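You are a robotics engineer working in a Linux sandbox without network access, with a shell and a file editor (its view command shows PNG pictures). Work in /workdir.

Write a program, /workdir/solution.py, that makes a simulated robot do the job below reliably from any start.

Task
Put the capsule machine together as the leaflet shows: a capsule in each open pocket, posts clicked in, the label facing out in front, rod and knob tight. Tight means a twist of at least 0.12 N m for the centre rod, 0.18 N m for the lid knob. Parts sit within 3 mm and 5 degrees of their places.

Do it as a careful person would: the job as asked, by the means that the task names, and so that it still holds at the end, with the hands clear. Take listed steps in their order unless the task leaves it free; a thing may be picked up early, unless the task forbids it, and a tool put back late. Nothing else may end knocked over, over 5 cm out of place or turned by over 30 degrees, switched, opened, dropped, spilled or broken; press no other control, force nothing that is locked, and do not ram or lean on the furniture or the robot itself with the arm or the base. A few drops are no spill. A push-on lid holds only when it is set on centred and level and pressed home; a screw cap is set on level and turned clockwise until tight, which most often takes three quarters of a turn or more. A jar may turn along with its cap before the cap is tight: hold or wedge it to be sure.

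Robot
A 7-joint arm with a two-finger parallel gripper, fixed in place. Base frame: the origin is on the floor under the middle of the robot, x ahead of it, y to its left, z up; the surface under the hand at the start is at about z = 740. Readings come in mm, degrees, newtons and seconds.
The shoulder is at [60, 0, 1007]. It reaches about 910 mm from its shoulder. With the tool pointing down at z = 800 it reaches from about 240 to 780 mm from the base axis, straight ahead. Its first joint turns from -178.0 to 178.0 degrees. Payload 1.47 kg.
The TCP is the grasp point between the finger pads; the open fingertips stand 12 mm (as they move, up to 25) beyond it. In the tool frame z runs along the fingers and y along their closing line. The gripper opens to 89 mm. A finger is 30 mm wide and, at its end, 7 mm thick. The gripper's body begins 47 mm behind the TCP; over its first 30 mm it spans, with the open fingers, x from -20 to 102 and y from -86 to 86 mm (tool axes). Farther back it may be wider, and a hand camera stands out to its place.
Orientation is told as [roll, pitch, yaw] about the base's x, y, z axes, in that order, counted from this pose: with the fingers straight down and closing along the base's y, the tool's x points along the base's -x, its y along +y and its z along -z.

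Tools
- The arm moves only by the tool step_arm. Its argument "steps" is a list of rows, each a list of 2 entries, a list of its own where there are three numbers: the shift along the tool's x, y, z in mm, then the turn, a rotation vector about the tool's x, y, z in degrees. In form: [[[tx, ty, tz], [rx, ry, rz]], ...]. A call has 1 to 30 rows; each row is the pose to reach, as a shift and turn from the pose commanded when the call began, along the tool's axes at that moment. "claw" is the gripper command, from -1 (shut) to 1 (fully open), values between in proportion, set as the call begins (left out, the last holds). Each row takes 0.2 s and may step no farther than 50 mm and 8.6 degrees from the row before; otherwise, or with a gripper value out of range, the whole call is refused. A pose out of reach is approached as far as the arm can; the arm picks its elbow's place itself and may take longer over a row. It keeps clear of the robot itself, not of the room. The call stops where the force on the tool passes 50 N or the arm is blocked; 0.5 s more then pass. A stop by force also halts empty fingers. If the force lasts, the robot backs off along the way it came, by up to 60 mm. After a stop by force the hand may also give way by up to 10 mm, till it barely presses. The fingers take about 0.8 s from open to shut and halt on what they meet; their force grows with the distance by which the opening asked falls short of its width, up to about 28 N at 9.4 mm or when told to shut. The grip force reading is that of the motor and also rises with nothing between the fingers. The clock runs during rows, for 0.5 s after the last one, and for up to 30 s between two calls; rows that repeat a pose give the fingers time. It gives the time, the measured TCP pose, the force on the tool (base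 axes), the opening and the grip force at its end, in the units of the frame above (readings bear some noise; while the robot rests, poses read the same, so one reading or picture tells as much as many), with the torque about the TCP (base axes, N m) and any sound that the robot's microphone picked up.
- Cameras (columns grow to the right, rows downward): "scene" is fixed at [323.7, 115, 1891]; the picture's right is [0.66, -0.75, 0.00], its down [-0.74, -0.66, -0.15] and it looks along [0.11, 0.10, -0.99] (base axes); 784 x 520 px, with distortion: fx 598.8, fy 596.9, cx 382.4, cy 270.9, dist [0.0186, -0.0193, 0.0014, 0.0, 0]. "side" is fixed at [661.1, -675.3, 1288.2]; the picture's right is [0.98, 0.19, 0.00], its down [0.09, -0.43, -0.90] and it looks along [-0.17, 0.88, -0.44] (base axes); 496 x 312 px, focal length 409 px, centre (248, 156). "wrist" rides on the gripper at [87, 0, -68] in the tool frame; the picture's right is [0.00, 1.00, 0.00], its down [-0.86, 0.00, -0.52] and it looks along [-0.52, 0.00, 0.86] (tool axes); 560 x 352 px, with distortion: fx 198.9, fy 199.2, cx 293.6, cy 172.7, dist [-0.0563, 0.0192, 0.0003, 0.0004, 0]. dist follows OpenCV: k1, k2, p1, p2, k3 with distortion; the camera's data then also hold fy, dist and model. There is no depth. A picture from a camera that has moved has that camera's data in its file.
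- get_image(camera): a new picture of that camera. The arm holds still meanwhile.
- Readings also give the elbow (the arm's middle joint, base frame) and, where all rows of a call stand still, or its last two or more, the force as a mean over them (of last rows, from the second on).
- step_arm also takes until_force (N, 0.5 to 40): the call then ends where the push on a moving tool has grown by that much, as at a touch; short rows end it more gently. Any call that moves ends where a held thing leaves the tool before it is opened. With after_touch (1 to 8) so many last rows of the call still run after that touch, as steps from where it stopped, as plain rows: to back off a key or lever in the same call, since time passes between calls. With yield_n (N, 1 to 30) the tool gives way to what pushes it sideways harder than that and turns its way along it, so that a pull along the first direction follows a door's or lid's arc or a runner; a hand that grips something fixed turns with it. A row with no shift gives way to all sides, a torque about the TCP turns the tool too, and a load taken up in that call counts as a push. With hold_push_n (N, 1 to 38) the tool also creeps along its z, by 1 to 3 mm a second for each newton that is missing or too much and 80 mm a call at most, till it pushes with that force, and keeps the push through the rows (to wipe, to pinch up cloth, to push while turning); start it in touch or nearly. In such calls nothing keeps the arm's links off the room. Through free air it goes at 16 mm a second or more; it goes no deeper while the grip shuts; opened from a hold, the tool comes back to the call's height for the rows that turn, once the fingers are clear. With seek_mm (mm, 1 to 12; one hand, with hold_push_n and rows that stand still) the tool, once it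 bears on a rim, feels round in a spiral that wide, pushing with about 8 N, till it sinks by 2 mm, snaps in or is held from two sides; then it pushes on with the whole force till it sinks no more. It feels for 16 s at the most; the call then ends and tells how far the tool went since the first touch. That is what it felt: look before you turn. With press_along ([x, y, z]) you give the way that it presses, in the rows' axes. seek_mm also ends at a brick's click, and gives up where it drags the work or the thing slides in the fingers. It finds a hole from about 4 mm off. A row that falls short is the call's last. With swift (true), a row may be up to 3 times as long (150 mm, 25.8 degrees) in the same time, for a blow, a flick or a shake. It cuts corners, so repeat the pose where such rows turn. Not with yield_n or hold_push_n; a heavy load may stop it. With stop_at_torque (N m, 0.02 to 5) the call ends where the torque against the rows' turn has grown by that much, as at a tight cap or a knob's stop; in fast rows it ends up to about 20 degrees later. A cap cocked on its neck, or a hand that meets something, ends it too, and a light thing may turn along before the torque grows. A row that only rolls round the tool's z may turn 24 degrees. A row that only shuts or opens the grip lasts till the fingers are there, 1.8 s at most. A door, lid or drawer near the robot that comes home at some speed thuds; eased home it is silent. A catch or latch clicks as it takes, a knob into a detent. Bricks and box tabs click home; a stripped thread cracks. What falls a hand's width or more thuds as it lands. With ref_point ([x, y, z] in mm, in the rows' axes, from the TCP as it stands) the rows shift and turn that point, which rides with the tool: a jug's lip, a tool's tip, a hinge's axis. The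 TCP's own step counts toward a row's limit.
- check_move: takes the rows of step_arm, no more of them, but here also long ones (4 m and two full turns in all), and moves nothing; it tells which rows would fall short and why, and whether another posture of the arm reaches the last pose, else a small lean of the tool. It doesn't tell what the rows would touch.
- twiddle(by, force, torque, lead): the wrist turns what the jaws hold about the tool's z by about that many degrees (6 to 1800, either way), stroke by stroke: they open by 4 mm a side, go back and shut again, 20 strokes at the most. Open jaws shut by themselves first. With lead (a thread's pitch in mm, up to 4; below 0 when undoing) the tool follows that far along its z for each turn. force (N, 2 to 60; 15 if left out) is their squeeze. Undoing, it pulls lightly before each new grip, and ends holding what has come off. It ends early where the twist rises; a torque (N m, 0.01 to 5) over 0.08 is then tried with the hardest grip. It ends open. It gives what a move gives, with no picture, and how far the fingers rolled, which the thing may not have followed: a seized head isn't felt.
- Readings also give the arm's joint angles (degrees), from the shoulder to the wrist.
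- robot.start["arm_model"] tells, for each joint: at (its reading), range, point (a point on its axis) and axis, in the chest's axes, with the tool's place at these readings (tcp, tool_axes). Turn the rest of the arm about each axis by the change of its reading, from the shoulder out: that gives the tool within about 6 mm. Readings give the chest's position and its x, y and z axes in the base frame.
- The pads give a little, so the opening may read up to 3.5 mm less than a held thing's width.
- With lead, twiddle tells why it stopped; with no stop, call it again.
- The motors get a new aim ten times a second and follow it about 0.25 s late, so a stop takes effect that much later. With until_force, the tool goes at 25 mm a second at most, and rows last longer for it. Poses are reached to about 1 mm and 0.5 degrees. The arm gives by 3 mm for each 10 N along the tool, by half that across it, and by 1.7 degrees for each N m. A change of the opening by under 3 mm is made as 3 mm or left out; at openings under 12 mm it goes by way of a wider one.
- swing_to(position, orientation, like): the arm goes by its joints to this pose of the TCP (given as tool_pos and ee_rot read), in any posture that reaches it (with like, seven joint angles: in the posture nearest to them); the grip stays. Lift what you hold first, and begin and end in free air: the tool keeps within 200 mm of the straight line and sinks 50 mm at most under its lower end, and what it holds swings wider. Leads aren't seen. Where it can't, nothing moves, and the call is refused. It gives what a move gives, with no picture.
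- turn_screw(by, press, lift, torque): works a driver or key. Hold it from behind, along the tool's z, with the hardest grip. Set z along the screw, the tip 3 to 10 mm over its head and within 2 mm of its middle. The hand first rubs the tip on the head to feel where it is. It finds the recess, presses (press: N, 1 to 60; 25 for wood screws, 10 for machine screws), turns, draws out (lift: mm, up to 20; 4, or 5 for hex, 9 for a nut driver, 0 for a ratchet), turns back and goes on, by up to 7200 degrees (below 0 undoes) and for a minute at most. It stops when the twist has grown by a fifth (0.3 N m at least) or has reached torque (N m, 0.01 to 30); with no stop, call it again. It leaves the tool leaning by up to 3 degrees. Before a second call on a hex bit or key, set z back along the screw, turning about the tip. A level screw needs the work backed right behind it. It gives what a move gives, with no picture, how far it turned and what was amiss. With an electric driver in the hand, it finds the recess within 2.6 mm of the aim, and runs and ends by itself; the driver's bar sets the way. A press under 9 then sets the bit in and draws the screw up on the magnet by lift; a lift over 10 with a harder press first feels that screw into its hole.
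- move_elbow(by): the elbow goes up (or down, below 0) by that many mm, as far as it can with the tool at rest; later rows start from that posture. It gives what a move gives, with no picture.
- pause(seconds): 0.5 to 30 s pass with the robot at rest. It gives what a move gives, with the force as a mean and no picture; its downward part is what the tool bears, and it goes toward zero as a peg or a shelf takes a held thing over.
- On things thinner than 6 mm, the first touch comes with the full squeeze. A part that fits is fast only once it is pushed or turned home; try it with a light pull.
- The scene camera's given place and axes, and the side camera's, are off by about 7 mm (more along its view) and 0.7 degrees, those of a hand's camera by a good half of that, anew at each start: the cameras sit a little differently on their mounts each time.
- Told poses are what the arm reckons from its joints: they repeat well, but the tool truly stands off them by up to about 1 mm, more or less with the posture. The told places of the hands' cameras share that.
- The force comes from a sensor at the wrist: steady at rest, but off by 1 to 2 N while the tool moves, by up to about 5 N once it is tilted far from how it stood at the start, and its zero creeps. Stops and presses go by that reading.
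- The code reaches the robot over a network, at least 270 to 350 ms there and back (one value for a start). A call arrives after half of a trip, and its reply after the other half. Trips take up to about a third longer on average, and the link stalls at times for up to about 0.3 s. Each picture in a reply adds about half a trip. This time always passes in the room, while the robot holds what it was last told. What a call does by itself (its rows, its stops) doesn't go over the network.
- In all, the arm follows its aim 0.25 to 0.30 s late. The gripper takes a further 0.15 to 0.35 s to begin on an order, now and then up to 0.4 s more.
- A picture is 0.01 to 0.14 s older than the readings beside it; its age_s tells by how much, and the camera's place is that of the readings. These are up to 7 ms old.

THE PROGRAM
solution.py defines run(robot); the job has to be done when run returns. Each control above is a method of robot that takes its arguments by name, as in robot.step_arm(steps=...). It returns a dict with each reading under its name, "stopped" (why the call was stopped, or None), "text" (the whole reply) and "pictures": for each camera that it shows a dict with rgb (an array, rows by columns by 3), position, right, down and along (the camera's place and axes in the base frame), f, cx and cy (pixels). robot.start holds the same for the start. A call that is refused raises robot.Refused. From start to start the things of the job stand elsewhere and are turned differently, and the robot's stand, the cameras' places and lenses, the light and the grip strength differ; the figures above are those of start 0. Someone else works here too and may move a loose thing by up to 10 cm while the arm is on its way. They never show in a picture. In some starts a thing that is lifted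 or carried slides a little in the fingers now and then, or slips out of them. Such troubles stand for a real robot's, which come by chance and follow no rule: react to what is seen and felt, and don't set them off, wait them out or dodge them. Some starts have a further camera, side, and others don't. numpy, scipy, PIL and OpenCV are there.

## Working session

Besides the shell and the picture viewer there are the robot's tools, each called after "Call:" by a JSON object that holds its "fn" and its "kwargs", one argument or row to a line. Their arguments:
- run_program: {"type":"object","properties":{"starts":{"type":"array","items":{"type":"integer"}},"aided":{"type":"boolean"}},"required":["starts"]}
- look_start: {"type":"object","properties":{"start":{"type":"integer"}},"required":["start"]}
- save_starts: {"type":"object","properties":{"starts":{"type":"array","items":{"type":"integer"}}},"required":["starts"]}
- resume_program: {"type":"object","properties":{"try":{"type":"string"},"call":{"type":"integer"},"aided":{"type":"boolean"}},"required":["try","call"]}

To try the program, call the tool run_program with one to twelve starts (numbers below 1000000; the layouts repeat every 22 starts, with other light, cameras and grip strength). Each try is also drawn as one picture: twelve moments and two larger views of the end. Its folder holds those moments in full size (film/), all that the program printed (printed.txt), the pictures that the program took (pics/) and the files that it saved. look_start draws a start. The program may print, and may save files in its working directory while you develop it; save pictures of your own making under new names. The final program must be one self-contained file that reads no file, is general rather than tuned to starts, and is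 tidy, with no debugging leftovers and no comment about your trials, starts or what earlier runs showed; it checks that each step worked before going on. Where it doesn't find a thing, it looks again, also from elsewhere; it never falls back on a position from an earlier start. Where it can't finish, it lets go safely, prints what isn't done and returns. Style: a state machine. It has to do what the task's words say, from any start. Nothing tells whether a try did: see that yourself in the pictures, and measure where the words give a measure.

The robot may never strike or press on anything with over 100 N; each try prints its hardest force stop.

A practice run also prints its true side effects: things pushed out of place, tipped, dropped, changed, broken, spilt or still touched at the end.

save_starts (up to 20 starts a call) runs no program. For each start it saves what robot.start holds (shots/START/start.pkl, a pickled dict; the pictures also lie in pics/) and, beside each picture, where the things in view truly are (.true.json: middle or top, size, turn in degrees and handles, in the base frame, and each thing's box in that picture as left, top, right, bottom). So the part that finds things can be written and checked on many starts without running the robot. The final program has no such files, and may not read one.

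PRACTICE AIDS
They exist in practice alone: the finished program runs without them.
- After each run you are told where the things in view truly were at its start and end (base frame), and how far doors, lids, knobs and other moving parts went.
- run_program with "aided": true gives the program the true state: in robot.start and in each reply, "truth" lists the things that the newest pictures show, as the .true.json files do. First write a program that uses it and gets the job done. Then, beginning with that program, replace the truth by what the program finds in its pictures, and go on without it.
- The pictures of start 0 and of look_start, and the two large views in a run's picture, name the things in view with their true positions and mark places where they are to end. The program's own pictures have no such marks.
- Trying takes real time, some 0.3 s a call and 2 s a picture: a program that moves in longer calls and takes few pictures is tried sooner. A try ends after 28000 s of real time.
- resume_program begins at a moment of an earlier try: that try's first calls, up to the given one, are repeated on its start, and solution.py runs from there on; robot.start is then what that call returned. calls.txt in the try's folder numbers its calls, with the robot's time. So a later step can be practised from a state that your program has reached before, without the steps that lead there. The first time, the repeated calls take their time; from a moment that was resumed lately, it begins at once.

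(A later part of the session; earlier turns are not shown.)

```bash
cd /workdir && sed -n 1,620p solution.py
```

```text
"""Assembles the capsule machine as its leaflet shows.

Parts are found by fitting outline models to pictures of the hand camera, which is first
calibrated on the machine body. A state machine then takes each part through
find, grasp, carry, insert and check. Units are mm, degrees and newtons; poses are 4 x 4 matrices.
"""
import copy
import itertools
import warnings
from functools import cached_property, lru_cache

import cv2
import numpy as np
from scipy.linalg import null_space
from scipy.sparse.csgraph import dijkstra
from scipy.spatial.distance import cdist
from scipy.spatial.transform import Rotation

TABLE = 740.0
UP = np.array([0.0, 0.0, 1.0])


# ---------------------------------------------------------------- poses

def frame(x=0.0, y=0.0, z=0.0, yaw=0.0, pitch=0.0, roll=0.0):
    pose = np.eye(4)
    pose[:3, :3] = Rotation.from_euler("xyz", [roll, pitch, yaw], degrees=True).as_matrix()
    pose[:3, 3] = x, y, z
    return pose


def twist(values):
    """The pose for a shift and a rotation vector."""
    pose = np.eye(4)
    pose[:3, :3] = cv2.Rodrigues(np.radians(np.asarray(values[3:6], float)))[0]
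    pose[:3, 3] = values[:3]
    return pose


def inverse(pose):
    return np.linalg.inv(pose)


def carry(pose, points):
    return np.asarray(points, float) @ pose[:3, :3].T + pose[:3, 3]


def shifted(pose, shift):
    pose = pose.copy()
    pose[:len(shift), 3] += shift
    return pose


def turn_of(pose):
    return Rotation.from_matrix(pose[:3, :3]).as_rotvec(degrees=True)


def angles_of(pose):
    with warnings.catch_warnings():
        warnings.simplefilter("ignore")    # with the hand level, roll and yaw are not unique
        return Rotation.from_matrix(pose[:3, :3]).as_euler("xyz", degrees=True).tolist()


def yaw_of(pose):
    return np.degrees(np.arctan2(pose[1, 0], pose[0, 0]))


def tilt_of(pose):
    return np.degrees(np.arccos(np.clip(pose[2, 2], -1, 1)))


def gap(a, b):
    """Distance and angle between two poses."""
    return np.linalg.norm(a[:3, 3] - b[:3, 3]), np.linalg.norm(turn_of(inverse(a) @ b))


def between(a, b, step, turn):
    """Poses on the straight way from a to b, no farther apart than step and turn."""
    distance, angle = gap(a, b)
    count = max(1, int(np.ceil(max(distance / step, angle / turn))))
    change = inverse(a) @ b
    values = np.r_[change[:3, 3], turn_of(change)]
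    return [a @ twist(values * (i + 1) / count) for i in range(count)]


def unit(vectors):
    return vectors / (np.linalg.norm(vectors, axis=-1, keepdims=True) + 1e-12)


def bearing(vectors):
    return np.degrees(np.arctan2(vectors[..., 1], vectors[..., 0]))


def heading(angle):
    return np.array([np.cos(np.radians(angle)), np.sin(np.radians(angle)), 0.0])


POINT_DOWN = frame(pitch=180)


# ---------------------------------------------------------------- shapes
# An edge sample is a point, a direction, a radius and a side. Where the radius is not zero, the
# sample stands for the outline of a round thing, which lies that far beside the point. Where the
# side is not zero, it counts only from where its upright face is hidden (1) or shows (-1).

def line(a, b, radius=0.0, pitch=2.5):
    a, b = np.array(a, float), np.array(b, float)
    count = max(2, int(np.linalg.norm(b - a) / pitch))
    points = a + np.linspace(0, 1, count + 2)[1:-1, None] * (b - a)
    return np.c_[points, np.tile([*unit(b - a), radius, 0], (count, 1))]


def outline(corners, z, pitch=2.5):
    sides = zip(corners, [*corners[1:], corners[0]])
    return np.vstack([line([*a, z], [*b, z], pitch=pitch) for a, b in sides])


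def uprights(corners, z0, z1, pitch=2.5):
    return np.vstack([line([*c, z0], [*c, z1], pitch=pitch) for c in corners])


def oblong(half_x, half_y, x=0.0, y=0.0):
    return [(x - half_x, y - half_y), (x + half_x, y - half_y),
            (x + half_x, y + half_y), (x - half_x, y + half_y)]


def ring(radius, z, x=0.0, y=0.0):
    """A circle; a radius below zero makes it the edge of a hole."""
    a = np.linspace(0, 2 * np.pi, max(12, int(2.5 * abs(radius))), endpoint=False)
    return np.c_[x + radius * np.cos(a), y + radius * np.sin(a), z + 0 * a,
                 -np.sin(a), np.cos(a), np.zeros((len(a), 3))]


def shaft(radius, z0, z1, x=0.0, y=0.0):
    return np.vstack([line((x, y, z0), (x, y, z1), side * radius) for side in (-1, 1)])


def ball(radius, z):
    return ring(0, z) + [0, 0, 0, 0, 0, 0, radius, 0]


def plate(edges, thickness):
    """The upper and lower edges of a plate, each only where it is the plate's silhouette."""
    return np.vstack([edges + [0, 0, 0, 0, 0, 0, 0, 1], edges + [0, 0, -thickness, 0, 0, 0, 0, -1]])


def turned(profile):
    """Points on a turned surface, their normals scaled by area, and which of them face the same way."""
    side = np.vstack([line((a[0], 0, a[1]), (b[0], 0, b[1]), pitch=1.3) for a, b in zip(profile, profile[1:])])
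    turns = np.array([frame(yaw=yaw)[:3, :3] for yaw in range(0, 360, 8)])
    points, normals = np.vstack(side[:, :3] @ turns), np.vstack(np.cross([0, 1, 0], side[:, 3:6]) @ turns)
    facets = np.unique(np.round(4 * normals) + 0.0, axis=0, return_inverse=True)[1].ravel()
    return points, 0.2 * normals * np.hypot(*points[:, :2].T)[:, None], np.eye(facets.max() + 1)[facets]


def box(half_x, half_y, z0, z1, x=0.0, y=0.0):
    return [x, y, (z0 + z1) / 2, half_x, half_y, (z1 - z0) / 2, 0]


def drum(radius, z0, z1, x=0.0, y=0.0):
    return [x, y, (z0 + z1) / 2, radius, radius, (z1 - z0) / 2, 1]


class Shape:
    """What a thing looks like (edges, points of given colours) and the room that it takes."""

    def __init__(self, solids, edges=(), paints=None, symmetry=1, flanks=(), opaque=None):
        self.solids = np.array(solids, float)
        self.opaque = self.solids[:opaque]    # the others are clear
        self.edges = np.vstack([np.zeros((0, 8)), *edges])
        self.all_edges = np.vstack([self.edges, *flanks])    # with those that matter once it has tipped over
        self.paints = {colour: np.vstack(points)[:, :3] for colour, points in (paints or {}).items()}
        self.symmetry = symmetry    # look-alike turns about z; 0 for a round thing
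        low = (self.solids[:, :3] - self.solids[:, 3:6]).min(0)
        high = (self.solids[:, :3] + self.solids[:, 3:6]).max(0)
        self.middle, self.radius = (low + high) / 2, np.linalg.norm(high - low) / 2
        self.height = high[2]

    def distance(self, points):
        """Signed distance from points in the shape's own frame to its solids."""
        nearest = np.full(points.shape[:-1], np.inf)
        for x, y, z, half_x, half_y, half_z, is_round in self.solids:
            dx, dy = abs(points[..., 0] - x), abs(points[..., 1] - y)
            dz = abs(points[..., 2] - z) - half_z
            dx, dy = (np.hypot(dx, dy) - half_x, -half_y) if is_round else (dx - half_x, dy - half_y)
            outside = np.sqrt(sum(np.maximum(d, 0) ** 2 for d in (dx, dy, dz)))
            within = np.minimum(np.maximum(np.maximum(dx, dy), dz), 0)
            nearest = np.minimum(nearest, outside + within)
        return nearest

    def hides(self, points, eye):
        """Which points the solids hide from an eye, all in the shape's own frame."""
        hidden, rays = np.zeros(len(points), bool), unit(eye - points) + 1e-9
        for solid in self.opaque:
            start, half = points - solid[:3], solid[3:6] - 0.25
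            enter, leave = np.sort([(-half - start) / rays, (half - start) / rays], axis=0)
            if solid[6]:
                speed = (rays[:, :2] ** 2).sum(1)
                closest = -(start * rays)[:, :2].sum(1) / speed
                chord = np.sqrt(np.maximum(closest ** 2 + (half[0] ** 2 - (start[:, :2] ** 2).sum(1)) / speed, 0))
                enter[:, :2], leave[:, :2] = (closest - chord)[:, None], (closest + chord)[:, None]
            hidden |= np.maximum(enter.max(1), 1.5) < leave.min(1)
        return hidden

    def drawn_as(self, *edges):
        other = copy.copy(self)
        other.edges = other.all_edges = np.vstack(edges)
        return other

    @cached_property
    def skin(self):
        """Points on the solids' surfaces, for clearance checks."""
        clouds = []
        for solid in self.solids:
            axes = [np.linspace(-1, 1, min(9, int(half / 4) + 2)) for half in solid[3:6]]
            cube = np.array(list(itertools.product(*axes)))
            cube = cube[abs(cube).max(1) == 1]
            if solid[6]:
                cube[:, :2] = unit(cube[:, :2]) * abs(cube[:, :2]).max(1, keepdims=True)
            clouds.append(solid[:3] + cube * solid[3:6])
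        return np.vstack(clouds)


def merged(pieces):
    """One shape, as seen from above, out of several that are given with their offsets."""
    whole = Shape(np.vstack([shape.opaque + np.r_[offset, np.zeros(4)] for shape, offset in pieces]),
                  [shape.edges + np.r_[offset, np.zeros(5)] for shape, offset in pieces])
    for shape, offset in pieces:
        for colour, points in shape.paints.items():
            shown = (points + offset)[~whole.hides(points + offset, 2000 * UP)]
            if len(shown) > len(whole.paints.get(colour, ())):
                whole.paints[colour] = shown
    return whole


SOCKETS = oblong(71, 71)
POCKETS = [(36, 0), (0, 36), (-36, 0), (0, -36)]
RIM = [(-54, -80), (-54, -61), (-61, -61), (-61, 61), (61, 61), (61, -61), (-6, -61),
       (-6, -80), (80, -80), (80, 80), (-80, 80), (-80, -80)]
MECHANISM_TOP = [(-30, -12.4), (30, -12.4), (30, -8.3), (23.5, -8.3), (23.5, 12.4),
                 (-23.5, 12.4), (-23.5, -8.3), (-30, -8.3)]
BRUSH_PLATE = [(19, -57), (19, 57), (4.4, 57), (-18.8, 20), (-18.8, -20), (4.4, -57)]
ROD_SLOT = frame(-87.4, -58, 8)
POST_SLOTS = [frame(x, y, 10) for x, y in oblong(27.5, 27.5, -85.2, 22.5)]
PANE_SLOTS = [frame(62.5, y, 8) for y in (-57, -19, 19, 57)]
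SLOT_EDGES = [*[outline(oblong(5.7, 5.7, *slot[:2, 3]), 22) for slot in POST_SLOTS],
              *[outline(oblong(67, 2.1, *slot[:2, 3]), 22, 5) for slot in PANE_SLOTS]]
PANE_LEAN = 4.0
LABEL = np.array(list(itertools.product(range(-52, 53, 4), [-1.5], (69, 77, 85))))

BODY = Shape(
    [box(80, 9.5, 0, 100, y=70.5), box(9.5, 80, 0, 100, x=70.5), box(9.5, 80, 0, 100, x=-70.5),
     box(43, 9.5, 0, 100, 37, -70.5), box(13, 9.5, 0, 100, -67, -70.5),
     box(80, 9.5, 0, 50, y=-70.5), drum(8, 0, 94), box(16, 38, 0, 50, 32, -23)],
    [outline(RIM, 100, 4), *[outline(oblong(5.5, 5.5, *s), 100) for s in SOCKETS]],
    {"red": [outline(oblong(70, 70), 100, 12)]}, symmetry=4,
    flanks=[outline(oblong(80, 80), 0, 4), uprights([*oblong(80, 80), *oblong(61, 61)], 0, 100, 4)])
DRAWER = Shape(
    [box(19.2, 38.4, 0, 31), box(15.8, 3, 0, 75)],
    [outline(oblong(15.8, 3), 75, 1.5), plate(outline(oblong(19.2, 38.4), 31), 31),
     uprights(oblong(15.8, 3), 40, 75, 5)],
    {"black": [outline(oblong(14, 32), 25, 8), line((-13, 0, 70), (13, 0, 70))]}, symmetry=2,
    flanks=[uprights(oblong(19.2, 38.4), 0, 31)])
MECHANISM = Shape(
    [box(23.5, 12.4, 8, 58), box(30, 2.05, 0, 58, y=-10.35), box(28, 1.95, 0, 47.5, y=14.35),
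     box(19.7, 5.7, 25, 30, y=-22.3), box(11, 2.1, 15, 38, y=-14.5)],
    [outline(MECHANISM_TOP, 58, 2), outline(oblong(19.7, 5.7, y=-22.3), 30, 3)],
    {"pale": [outline(oblong(20, 9), 55, 5), line((-16, -23, 29), (16, -23, 29), pitch=4)]},
    flanks=[uprights(oblong(30, 2.05, y=-10.35), 0, 58, 3), outline(oblong(30, 2.05, y=-10.35), 0, 3),
            uprights([(-23.5, 12.4), (23.5, 12.4)], 48, 58), uprights([(-28, 16.3), (28, 16.3)], 0, 47),
            line((-28, 16.3, 47.5), (28, 16.3, 47.5)), outline(oblong(28, 1.95, y=14.35), 0, 3),
            outline(oblong(19.7, 5.7, y=-22.3), 25, 3), *[line((x, -8, 8), (x, 12, 8), 0, 1.5) for x in (-23.5, 23.5)]])
DECK = Shape(
    [box(60, 60, 0, 5), box(10, 10, 0, 24), box(8.5, 8.5, 0, 28),
     drum(3, 0, 18, 50, 50), drum(3, 0, 18, 50, -50)],
    [plate(outline(oblong(60, 60), 5, 3), 5), plate(ring(-17.2, 5, 36), 5), ring(4.2, 28)],
    {"pale": [outline(oblong(56, 56), 5, 14), *[ring(8, 5, *p) for p in POCKETS[1:]]]})
WHEEL = Shape(
    [drum(57, 0, 10.2), box(14.5, 14.5, 0, 30)],
    [plate(ring(57, 10.2)[::2], 10.2), *[plate(ring(-16.9, 10.2, *p), 10.2) for p in POCKETS],
     outline(oblong(14.5, 14.5), 30, 4), outline(oblong(10.5, 10.5), 30)],
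    {"blue": [ring(2, 10, *c) for c in oblong(30, 30)]}, symmetry=4)
BRUSH = Shape(
    [*[box(7.3 + 2.32 * k, 57 - 7.4 * k, 16, 19.4, x=11.7 - 2.32 * k) for k in range(6)],
     box(3, 17.7, 16, 38, x=2), drum(6.5, 0, 19, 12, 50), drum(6.5, 0, 19, 12, -50)],
    [plate(outline(BRUSH_PLATE, 19.4), 3.5), outline(oblong(3, 17.7, x=2), 38, 2),
     uprights(oblong(3, 17.7, x=2), 21, 38, 4), shaft(6.5, 0, 15, 12, 50), shaft(6.5, 0, 15, 12, -50)],
    {"yellow": [outline([(16, -53), (16, 53), (6, 53), (-15, 19), (-15, -19), (6, -53)], 19.4, 8),
                line((2, -16, 37), (2, 16, 37), pitch=5)]})
STAND = Shape(
    [box(58.8, 27.4, 0, 8), box(25, 20, 0, 20), box(3, 16, 0, 20, x=50), box(3, 16, 0, 20, x=-50)],
    [outline(oblong(58.8, 27.4), 8, 4)], {"wood": [outline(oblong(55, 24), 8, 10)]}, symmetry=2,
    flanks=[outline(oblong(58.8, 27.4), 0, 4)])
CAPSULE = Shape(
    [drum(15.5, 0, 12), drum(14.5, 0, 22), drum(11.5, 0, 28), drum(6, 0, 32)],
    [ring(15.5, 12), ring(15.5, 0.5), ball(10.7, 20)],
    {"pink": [ring(3, 24), ring(6, 21)]}, symmetry=0, flanks=[shaft(15.5, 0, 12)], opaque=1)
CAPSULE_FOOT = {"orange": ring(10, 0)[:, :3]}    # all that shows of one that stands on its head
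ROD = Shape(
    [drum(3.5, 12.5, 160), drum(11, 58, 77.5)],
    [shaft(3.5, 82, 144), shaft(3.8, 146, 160), ring(11, 77.5), ring(3.5, 160), shaft(3.5, 13, 56),
     shaft(11, 58, 77.5)], symmetry=0, flanks=[ring(11, 58), ring(3.5, 12.5), ring(3.5, 144)])
POST = Shape(
    [box(8.5, 8.5, 12, 112), box(5, 5, 0, 12)],
    [outline(oblong(2.3, 2.3, *c), 112) for c in oblong(5.8, 5.8)], symmetry=4,
    flanks=[uprights([*oblong(9, 9), *oblong(9, 2), *oblong(2, 9)], 14, 106, 8),
            outline(oblong(9, 9), 11, 2), uprights(oblong(5, 5), 0, 12), outline(oblong(4.5, 4.5), 0)])
PANE = Shape(
    [box(66, 1.5, 0, 99)],
    [outline(oblong(66, 1.55), 99, 4), uprights([(-66, 0), (66, 0)], 20, 99, 6)], symmetry=2,
    flanks=[outline(oblong(66, 1.55), 0, 4), uprights([(-66, 0), (66, 0)], 0, 99, 3)], opaque=0)
LID = Shape(
    [box(84.5, 84.5, 0, 12), drum(20, 0, 26)],
    [plate(outline(oblong(84.4, 84.4), 11.8, 5), 11.8), ring(20, 26), ring(5.2, 26)],
    {"red": [outline(oblong(78, 78), 12, 20), outline(oblong(45, 45), 12, 20)]}, symmetry=4)
KNOB = Shape(
    [drum(14, 0, 18.5), drum(11, 0, 22.3)],
    [ring(10.6, 22.3), ring(14, 18.5)], {"pale": [ring(4, 22.3), ring(8, 22.3)]}, symmetry=0,
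    flanks=[ring(14, 0), shaft(14, 0, 18)])
KNOB_SURFACE = turned([(0, 0), (14, 0), (14, 18.5), (10.6, 22.3), (0, 22.3)])
RACK = Shape(
    [box(142.5, 80, 0, 22), drum(10.5, 0, 50, -87.4, -58)],
    [outline(oblong(142.5, 80), 22, 5)], {"wood": [outline(oblong(135, 73), 22, 20)]}, symmetry=2,
    flanks=[*SLOT_EDGES, outline(oblong(142.5, 80), 0, 5), ring(10, 50, -87.4, -58), shaft(10, 22, 50, -87.4, -58)])
LEAFLET = Shape(
    [box(210, 90 - 4.6 * k, 0, 16 * k, y=90 + 4.6 * k) for k in range(1, 17)],
    [line((-210, 0, 5), (210, 0, 5), pitch=8),
     *[line((x, 0, 5), (x, 110, 196), pitch=6) for x in (-210, 210)]],
    {"pale": [line((-200, 3, 11), (200, 3, 11), pitch=20)]})
SURROUNDINGS = Shape([box(200, 700, 0, 700, x=320)], opaque=0)    # past an end of the table, anything may stand
PEDESTAL = Shape([box(150, 170, -60, 0, 18, 37), drum(60, 0, 330, 60), drum(40, 0, 1000, -115, 155)],
                 opaque=0)    # the robot's own plate, column and camera mast
SLOTTED_RACK = RACK.drawn_as(RACK.edges, *SLOT_EDGES)
SQUAT = (CAPSULE, KNOB)    # these look much the same from all sides
SAFE_LEAN = {CAPSULE: 25, KNOB: 25, DECK: 35, WHEEL: 35}    # from which these right themselves
LYING_PITCH = {ROD: 95.3, CAPSULE: 97.0}    # these rest on a collar and on one end
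# Dark marks that tell which way up a part is: points on and beside the mark, the way that it faces,
# and up to which slant it shows.
MARKS = {MECHANISM: (*(line((-13, -12.4, z), (13, -12.4, z)) for z in (50, 55)), (0, -1, 0), 66),
         KNOB: (np.vstack([ring(radius, 0) for radius in (2, 4, 6)]), ring(10, 0), (0, 0, -1), 73)}
ROD_TIP = ROD.drawn_as(shaft(3.8, 149, 160), ring(3.5, 160))


def tip_length(opening):
    """How far the fingertips stand beyond the TCP: they swing forward as they shut."""
    return np.interp(opening, [0, 8, 22, 33, 44, 67, 89], [24.4, 24.8, 25, 24.6, 23.4, 19.3, 12])


def fingers(opening):
    tip, pad = tip_length(opening), opening / 2
    layers = [(pad, pad + 7, tip - 17, tip), (pad, pad + 11.5, tip - 33, tip - 17),
              (pad, pad + 18, tip - 45, tip - 33), (pad * 0.8, pad * 0.8 + 36, -36, tip - 45),
              (pad * 0.6, pad * 0.6 + 54, -47, -36)]
    return [box(15, (outer - inner) / 2, z0, z1, y=side * (outer + inner) / 2)
            for inner, outer, z0, z1 in layers for side in (-1, 1)]


@lru_cache(maxsize=64)
def hand(opening):
    """Fingers, gripper body and camera in the tool's frame."""
    return Shape([*fingers(opening), box(32, 60 + 0.3 * opening, -150, -47), box(38, 30, -125, -47, x=66)])


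# ---------------------------------------------------------------- pictures

TABLE_TINT = np.array([0.83, 1.0, 0.93], np.float32)
DIRECTIONS = 8


class Camera:
    """What is learnt about a camera."""

    def __init__(self, mount=None):
        self.mount = mount
        self.correction = np.eye(4)    # from its told place to its true one
        self.tints = []                # that of the table in each of its pictures


class Picture:
    def __init__(self, data, camera, opening=None):
        self.camera, self.opening = camera, opening
        self.told = np.eye(4)
        self.told[:3] = np.c_[data["right"], data["down"], data["along"], data["position"]]
        self.focal = np.array([data["f"], data.get("fy", data["f"])], float)
        self.centre = np.array([data["cx"], data["cy"]], float) - 0.5
        self.dist = np.array(data.get("dist", np.zeros(5)), float)
        rgb = cv2.GaussianBlur(np.asarray(data["rgb"], np.float32), (0, 0), 0.6)
        greenness = rgb[..., 1] / np.maximum(rgb[..., 0] + 2, 0.9 * rgb[..., 2])
        table = np.median(rgb[greenness > min(np.percentile(greenness, 97) - 0.07, 1.14)], axis=0)
        camera.tints.append(table / table[1])
        table = table[1] * np.median(camera.tints, axis=0)
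        self.rgb = rgb * (TABLE_TINT / table).astype(np.float32)    # the table's green becomes 1

    @property
    def pose(self):
        return self.told @ self.camera.correction

    @property
    def tool(self):
        return self.told @ inverse(self.camera.mount)

    def pixels(self, points):
        """Where points in the camera's frame show."""
        depth = np.maximum(points[..., 2], 5)
        x, y = np.clip(points[..., 0] / depth, -3, 3), np.clip(points[..., 1] / depth, -3, 3)
        k1, k2, p1, p2, _ = self.dist
        r = x * x + y * y
        grow = 1 + r * (k1 + r * k2)
        return np.stack([x * grow + 2 * p1 * x * y + p2 * (r + 2 * x * x),
                         y * grow + 2 * p2 * x * y + p1 * (r + 2 * y * y)], -1) * self.focal + self.centre

    def project(self, points):
        return self.pixels(carry(inverse(self.pose), points))

    def on_level(self, pixels, z):
        """The points at height z that show at these pixels."""
        flat = (np.reshape(pixels, (-1, 1, 2)) - self.centre) / self.focal
        flat = cv2.undistortPoints(flat, np.eye(3), self.dist)[:, 0]
        rays = np.c_[flat, np.ones(len(flat))] @ self.pose[:3, :3].T
        eye = self.pose[:3, 3]
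        return eye + rays * ((z - eye[2]) / np.minimum(rays[:, 2:], -1e-3))

    @cached_property
    def clear(self):
        """1 where the picture is not hidden by the hand."""
        mask = np.zeros(self.rgb.shape[:2], np.uint8)
        mask[4:-4, 4:-4] = 1
        if self.opening is not None:
            mask[-28:] = 0
            to_camera = inverse(self.camera.mount @ self.camera.correction)
            cube = np.array(list(itertools.product((-1, 1), repeat=3)))
            for solid in np.array(fingers(self.opening)):
                corners = self.pixels(carry(to_camera, solid[:3] + cube * (solid[3:6] + 0.8)))
                cv2.fillConvexPoly(mask, cv2.convexHull(np.round(corners).astype(np.int32)), 0)
        return mask

    @cached_property
    def colours(self):
        hue, sat, value = cv2.split(cv2.cvtColor(cv2.GaussianBlur(self.rgb, (0, 0), 0.7), cv2.COLOR_RGB2HSV))
        green = (hue > 100) & (hue < 190) & (sat > 0.09)
        masks = {
            "green": green & (sat < 0.4) & (value > 0.3),
            "red": ((hue < 14) | (hue > 345)) & (sat > 0.42),
            "pink": (hue > 295) & (hue < 352) & (sat > 0.14) & (sat < 0.62) & (value > 0.6),
            "wood": (hue > 20) & (hue < 50) & (sat > 0.2) & (sat < 0.66),
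            "orange": (hue > 8) & (hue < 34) & (sat > 0.55),
            "yellow": (hue > 40) & (hue < 64) & (sat > 0.55),
            "straw": (hue > 47) & (hue < 80) & (sat > 0.22) & (sat <= 0.55),
            "blue": (hue > 200) & (hue < 245) & (sat > 0.35) & (value > 0.3),
            "black": (value < 0.28) | ((value < 0.7) & (sat < 0.3) & ~green),
            "pale": (sat < 0.14) & (value > 0.65) & ~green,
        }
        return {name: mask.astype(np.uint8) for name, mask in masks.items()}

    @cached_property
    def edge_maps(self):
        """Edge strength from 0 to 1, one map for each direction of the edge's normal."""
        gx, gy = (cv2.Sobel(self.rgb, cv2.CV_32F, *order, scale=1 / 8) for order in ((1, 0), (0, 1)))
        total = np.sqrt((gx * gx + gy * gy).sum(2)) + 1e-6
        maps = []
        for k in range(DIRECTIONS):
            nx, ny, _ = heading(180 * k / DIRECTIONS).astype(np.float32)
            share = np.linalg.norm(gx * nx + gy * ny, axis=2) / total
            maps.append(share ** 8 * total ** 2 / (total ** 2 + 0.06 ** 2))
        return np.array(maps)

    @cached_property
    def sheen(self):
        """Two maps in which bright metal shows: where it is pale, and where it is lighter than all round."""
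        light = np.uint8(100 * np.minimum(self.rgb.max(2), 2))
        glints = (light / 100 - cv2.medianBlur(light, 15) / 100) * (1 - (self.colours["red"] | self.colours["wood"]))
        return np.array([0.45 * self.colours["pale"], glints]) * self.clear

    def lookup(self, image, pixels, *layer):
        height, width = self.clear.shape
        u = np.clip(pixels[..., 0] + 0.5, 0, width - 1).astype(int)
        v = np.clip(pixels[..., 1] + 0.5, 0, height - 1).astype(int)
        return image[(*layer, v, u)]

    def blobs(self, colour, z, smallest, largest):
        """Middles, at height z, of the patches of a colour whose area in mm^2 is within bounds."""
        mask = cv2.morphologyEx(self.colours[colour] & self.clear, cv2.MORPH_OPEN, np.ones((3, 3)))
        count, _, stats, middles = cv2.connectedComponentsWithStats(mask)
        found = []
        for i in range(1, count):
            a, b, c = self.on_level(middles[i] + [[0, 0], [1, 0], [0, 1]], z)
            if smallest < stats[i, cv2.CC_STAT_AREA] * abs(np.cross(b - a, c - a)[2]) < largest:
                found.append(a)
        return found

    def nearest_edges(self, pixels, normals, reach):
        """Offset along each normal to the most likely edge, and that edge's strength."""
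        offsets = np.arange(-reach - 1, reach + 1.01, 0.25)
        probes = (pixels[:, None] + offsets[:, None] * normals[:, None]).astype(np.float32)
        profile = cv2.remap(self.rgb, probes[..., 0], probes[..., 1], cv2.INTER_CUBIC)
        slope = np.linalg.norm(profile[:, 4:] - profile[:, :-4], axis=2)
        before, middle, after = slope[:, :-2], slope[:, 1:-1], slope[:, 2:]
        offsets = offsets[3:-3]
        peaks = middle * ((middle >= before) & (middle > after))
        best = (peaks * np.exp(-(offsets / reach) ** 2)).argmax(1)
        at = np.arange(len(best)), best
        bend = np.minimum(before[at] - 2 * middle[at] + after[at], -1e-9)
        return offsets[best] + np.clip(0.125 * (before[at] - after[at]) / bend, -0.2, 0.2), peaks[at]


# ---------------------------------------------------------------- model fitting

WEAKEST_EDGE = 0.035
TIPPED = 15.0


def distance_to(points, things, limit=100.0):
    """Distance, up to a limit, from each point to the nearest of things, given as (shape, pose)."""
    nearest = np.full(points.shape[:-1], float(limit))
    for shape, pose in things:
        away = points - carry(pose, shape.middle)
        close = np.einsum("...i,...i", away, away) < (shape.radius + np.maximum(nearest, 0)) ** 2
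        if close.any():
            nearest[close] = np.minimum(nearest[close], shape.distance(carry(inverse(pose), points[close])))
    return nearest


def in_sight(points, eye, things):
    seen = np.ones(len(points), bool)
    for shape, pose in things:
        back = inverse(pose)
        seen &= ~shape.hides(carry(back, points), carry(back, eye))
    return seen


def facing(edges, eye):
    """Which edge samples count for an eye, given in the shape's frame."""
    view = eye - edges[:, :3]
    return edges[:, 7] * view[..., 2] * (view[..., 0] * edges[:, 4] - view[..., 1] * edges[:, 3]) <= 0


def thinned(rows, limit):
    return rows[np.linspace(0, len(rows) - 1, min(limit, len(rows))).astype(int)]


def visible_edges(picture, shape, pose, others=(), every=False):
    """Points and directions, in the shape's frame, of the edge samples that face the camera."""
    eye = carry(inverse(pose), picture.pose[:3, 3])
    edges = shape.all_edges if every or tilt_of(pose) > TIPPED else shape.edges
    edges = edges[facing(edges, eye)]
    points = edges[:, :3] + edges[:, 6:7] * unit(np.cross(edges[:, 3:6], edges[:, :3] - eye))
    seen = in_sight(carry(pose, points), picture.pose[:3, 3], [(shape, pose), *others])
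    return points[seen], edges[seen, 3:6]


def edges_shown(pictures, shape, pose, others):
    """For each edge sample that faces a camera, whether its picture shows it."""
    return np.concatenate([p.lookup(p.clear, p.project(carry(pose, visible_edges(p, shape, pose, others)[0])))
                           for p in pictures])


def outline_in(picture, to_camera, points, directions):
    """Pixels and normals of edge samples."""
    pixels = picture.pixels(carry(to_camera, points))
    along = unit(picture.pixels(carry(to_camera, points + 0.1 * directions)) - pixels)
    return pixels, along[:, ::-1] * [-1, 1]


def fit_edges(views, to_cameras, spread, reaches):
    """Finds the values that lay the edge samples of views on the pictures' edges.

    views lists (picture, points, directions); to_cameras(values) gives for each view the pose of
    its samples in the camera; spread tells how far from zero each value is expected to be.
    Returns the values and the share of samples that lie on an edge."""
    spread = np.array(spread, float)
    free = np.flatnonzero(spread)
    values, support = np.zeros(len(spread)), 0.0
    for reach in reaches:
        poses = to_cameras(values)
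        nudged = [to_cameras(values + 0.01 * np.eye(len(values))[i]) for i in free]
        slopes, misses, strengths = [], [], []
        for k, (picture, points, directions) in enumerate(views):
            pixels, normals = outline_in(picture, poses[k], points, directions)
            shown = picture.lookup(picture.clear, pixels) > 0
            if not shown.any():
                continue
            points, pixels, normals = points[shown], pixels[shown], normals[shown]
            miss, strength = picture.nearest_edges(pixels, normals, reach)
            moves = [((picture.pixels(carry(n[k], points)) - pixels) * normals).sum(1) for n in nudged]
            slopes.append(np.transpose(moves) / 0.01)
            misses.append(miss)
            strengths.append(strength)
        if sum(map(len, misses)) < 8:
            return values, 0.0
        slope, miss, strength = np.vstack(slopes), np.concatenate(misses), np.concatenate(strengths)
        trust = np.clip(strength / WEAKEST_EDGE - 0.7, 0, 2)
        step = np.zeros(len(free))
        for scale in (reach, reach / 2, reach / 4, reach / 4):
            weight = trust / (1 + ((miss - slope @ step) / scale) ** 2)
            stiffness = slope.T @ (slope * weight[:, None]) + np.diag(spread[free] ** -2)
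            step = np.linalg.solve(stiffness, slope.T @ (weight * miss) - values[free] / spread[free] ** 2)
        values[free] += step
        support = np.mean((abs(miss - slope @ step) < 0.7) & (strength > WEAKEST_EDGE))
    return values, support


def refine(pictures, shape, pose, spread=(5, 5, 0, 0, 0, 5), others=(), axes=None, reaches=(3, 2, 1.5, 1.2)):
    """Fits a thing's pose, letting it shift along and turn about axes (the base's if left out)."""
    if axes is None:
        axes = frame(*carry(pose, [0, 0, shape.middle[2]]))
    views = [(p, *visible_edges(p, shape, pose, others)) for p in pictures]
    cameras, rest = [inverse(p.pose) @ axes for p in pictures], inverse(axes) @ pose
    values, support = fit_edges(views, lambda v: [c @ twist(v) @ rest for c in cameras], spread, reaches)
    return axes @ twist(values) @ rest, support


def colour_worth(pictures, shape, pose, others=()):
    """How well a thing's painted points show their colour, up to 1."""
    hits, paints = [], CAPSULE_FOOT if shape is CAPSULE and tilt_of(pose) > 135 else shape.paints
    for picture, (colour, points) in itertools.product(pictures, paints.items()):
        points = carry(pose, points)
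        pixels = picture.project(points[in_sight(points, picture.pose[:3, 3], others)])
        hits.extend(picture.lookup(picture.colours[colour], pixels[picture.lookup(picture.clear, pixels) > 0]))
    return min(1.0, 0.15 + (np.mean(hits) if len(hits) > 6 else not shape.paints))
```

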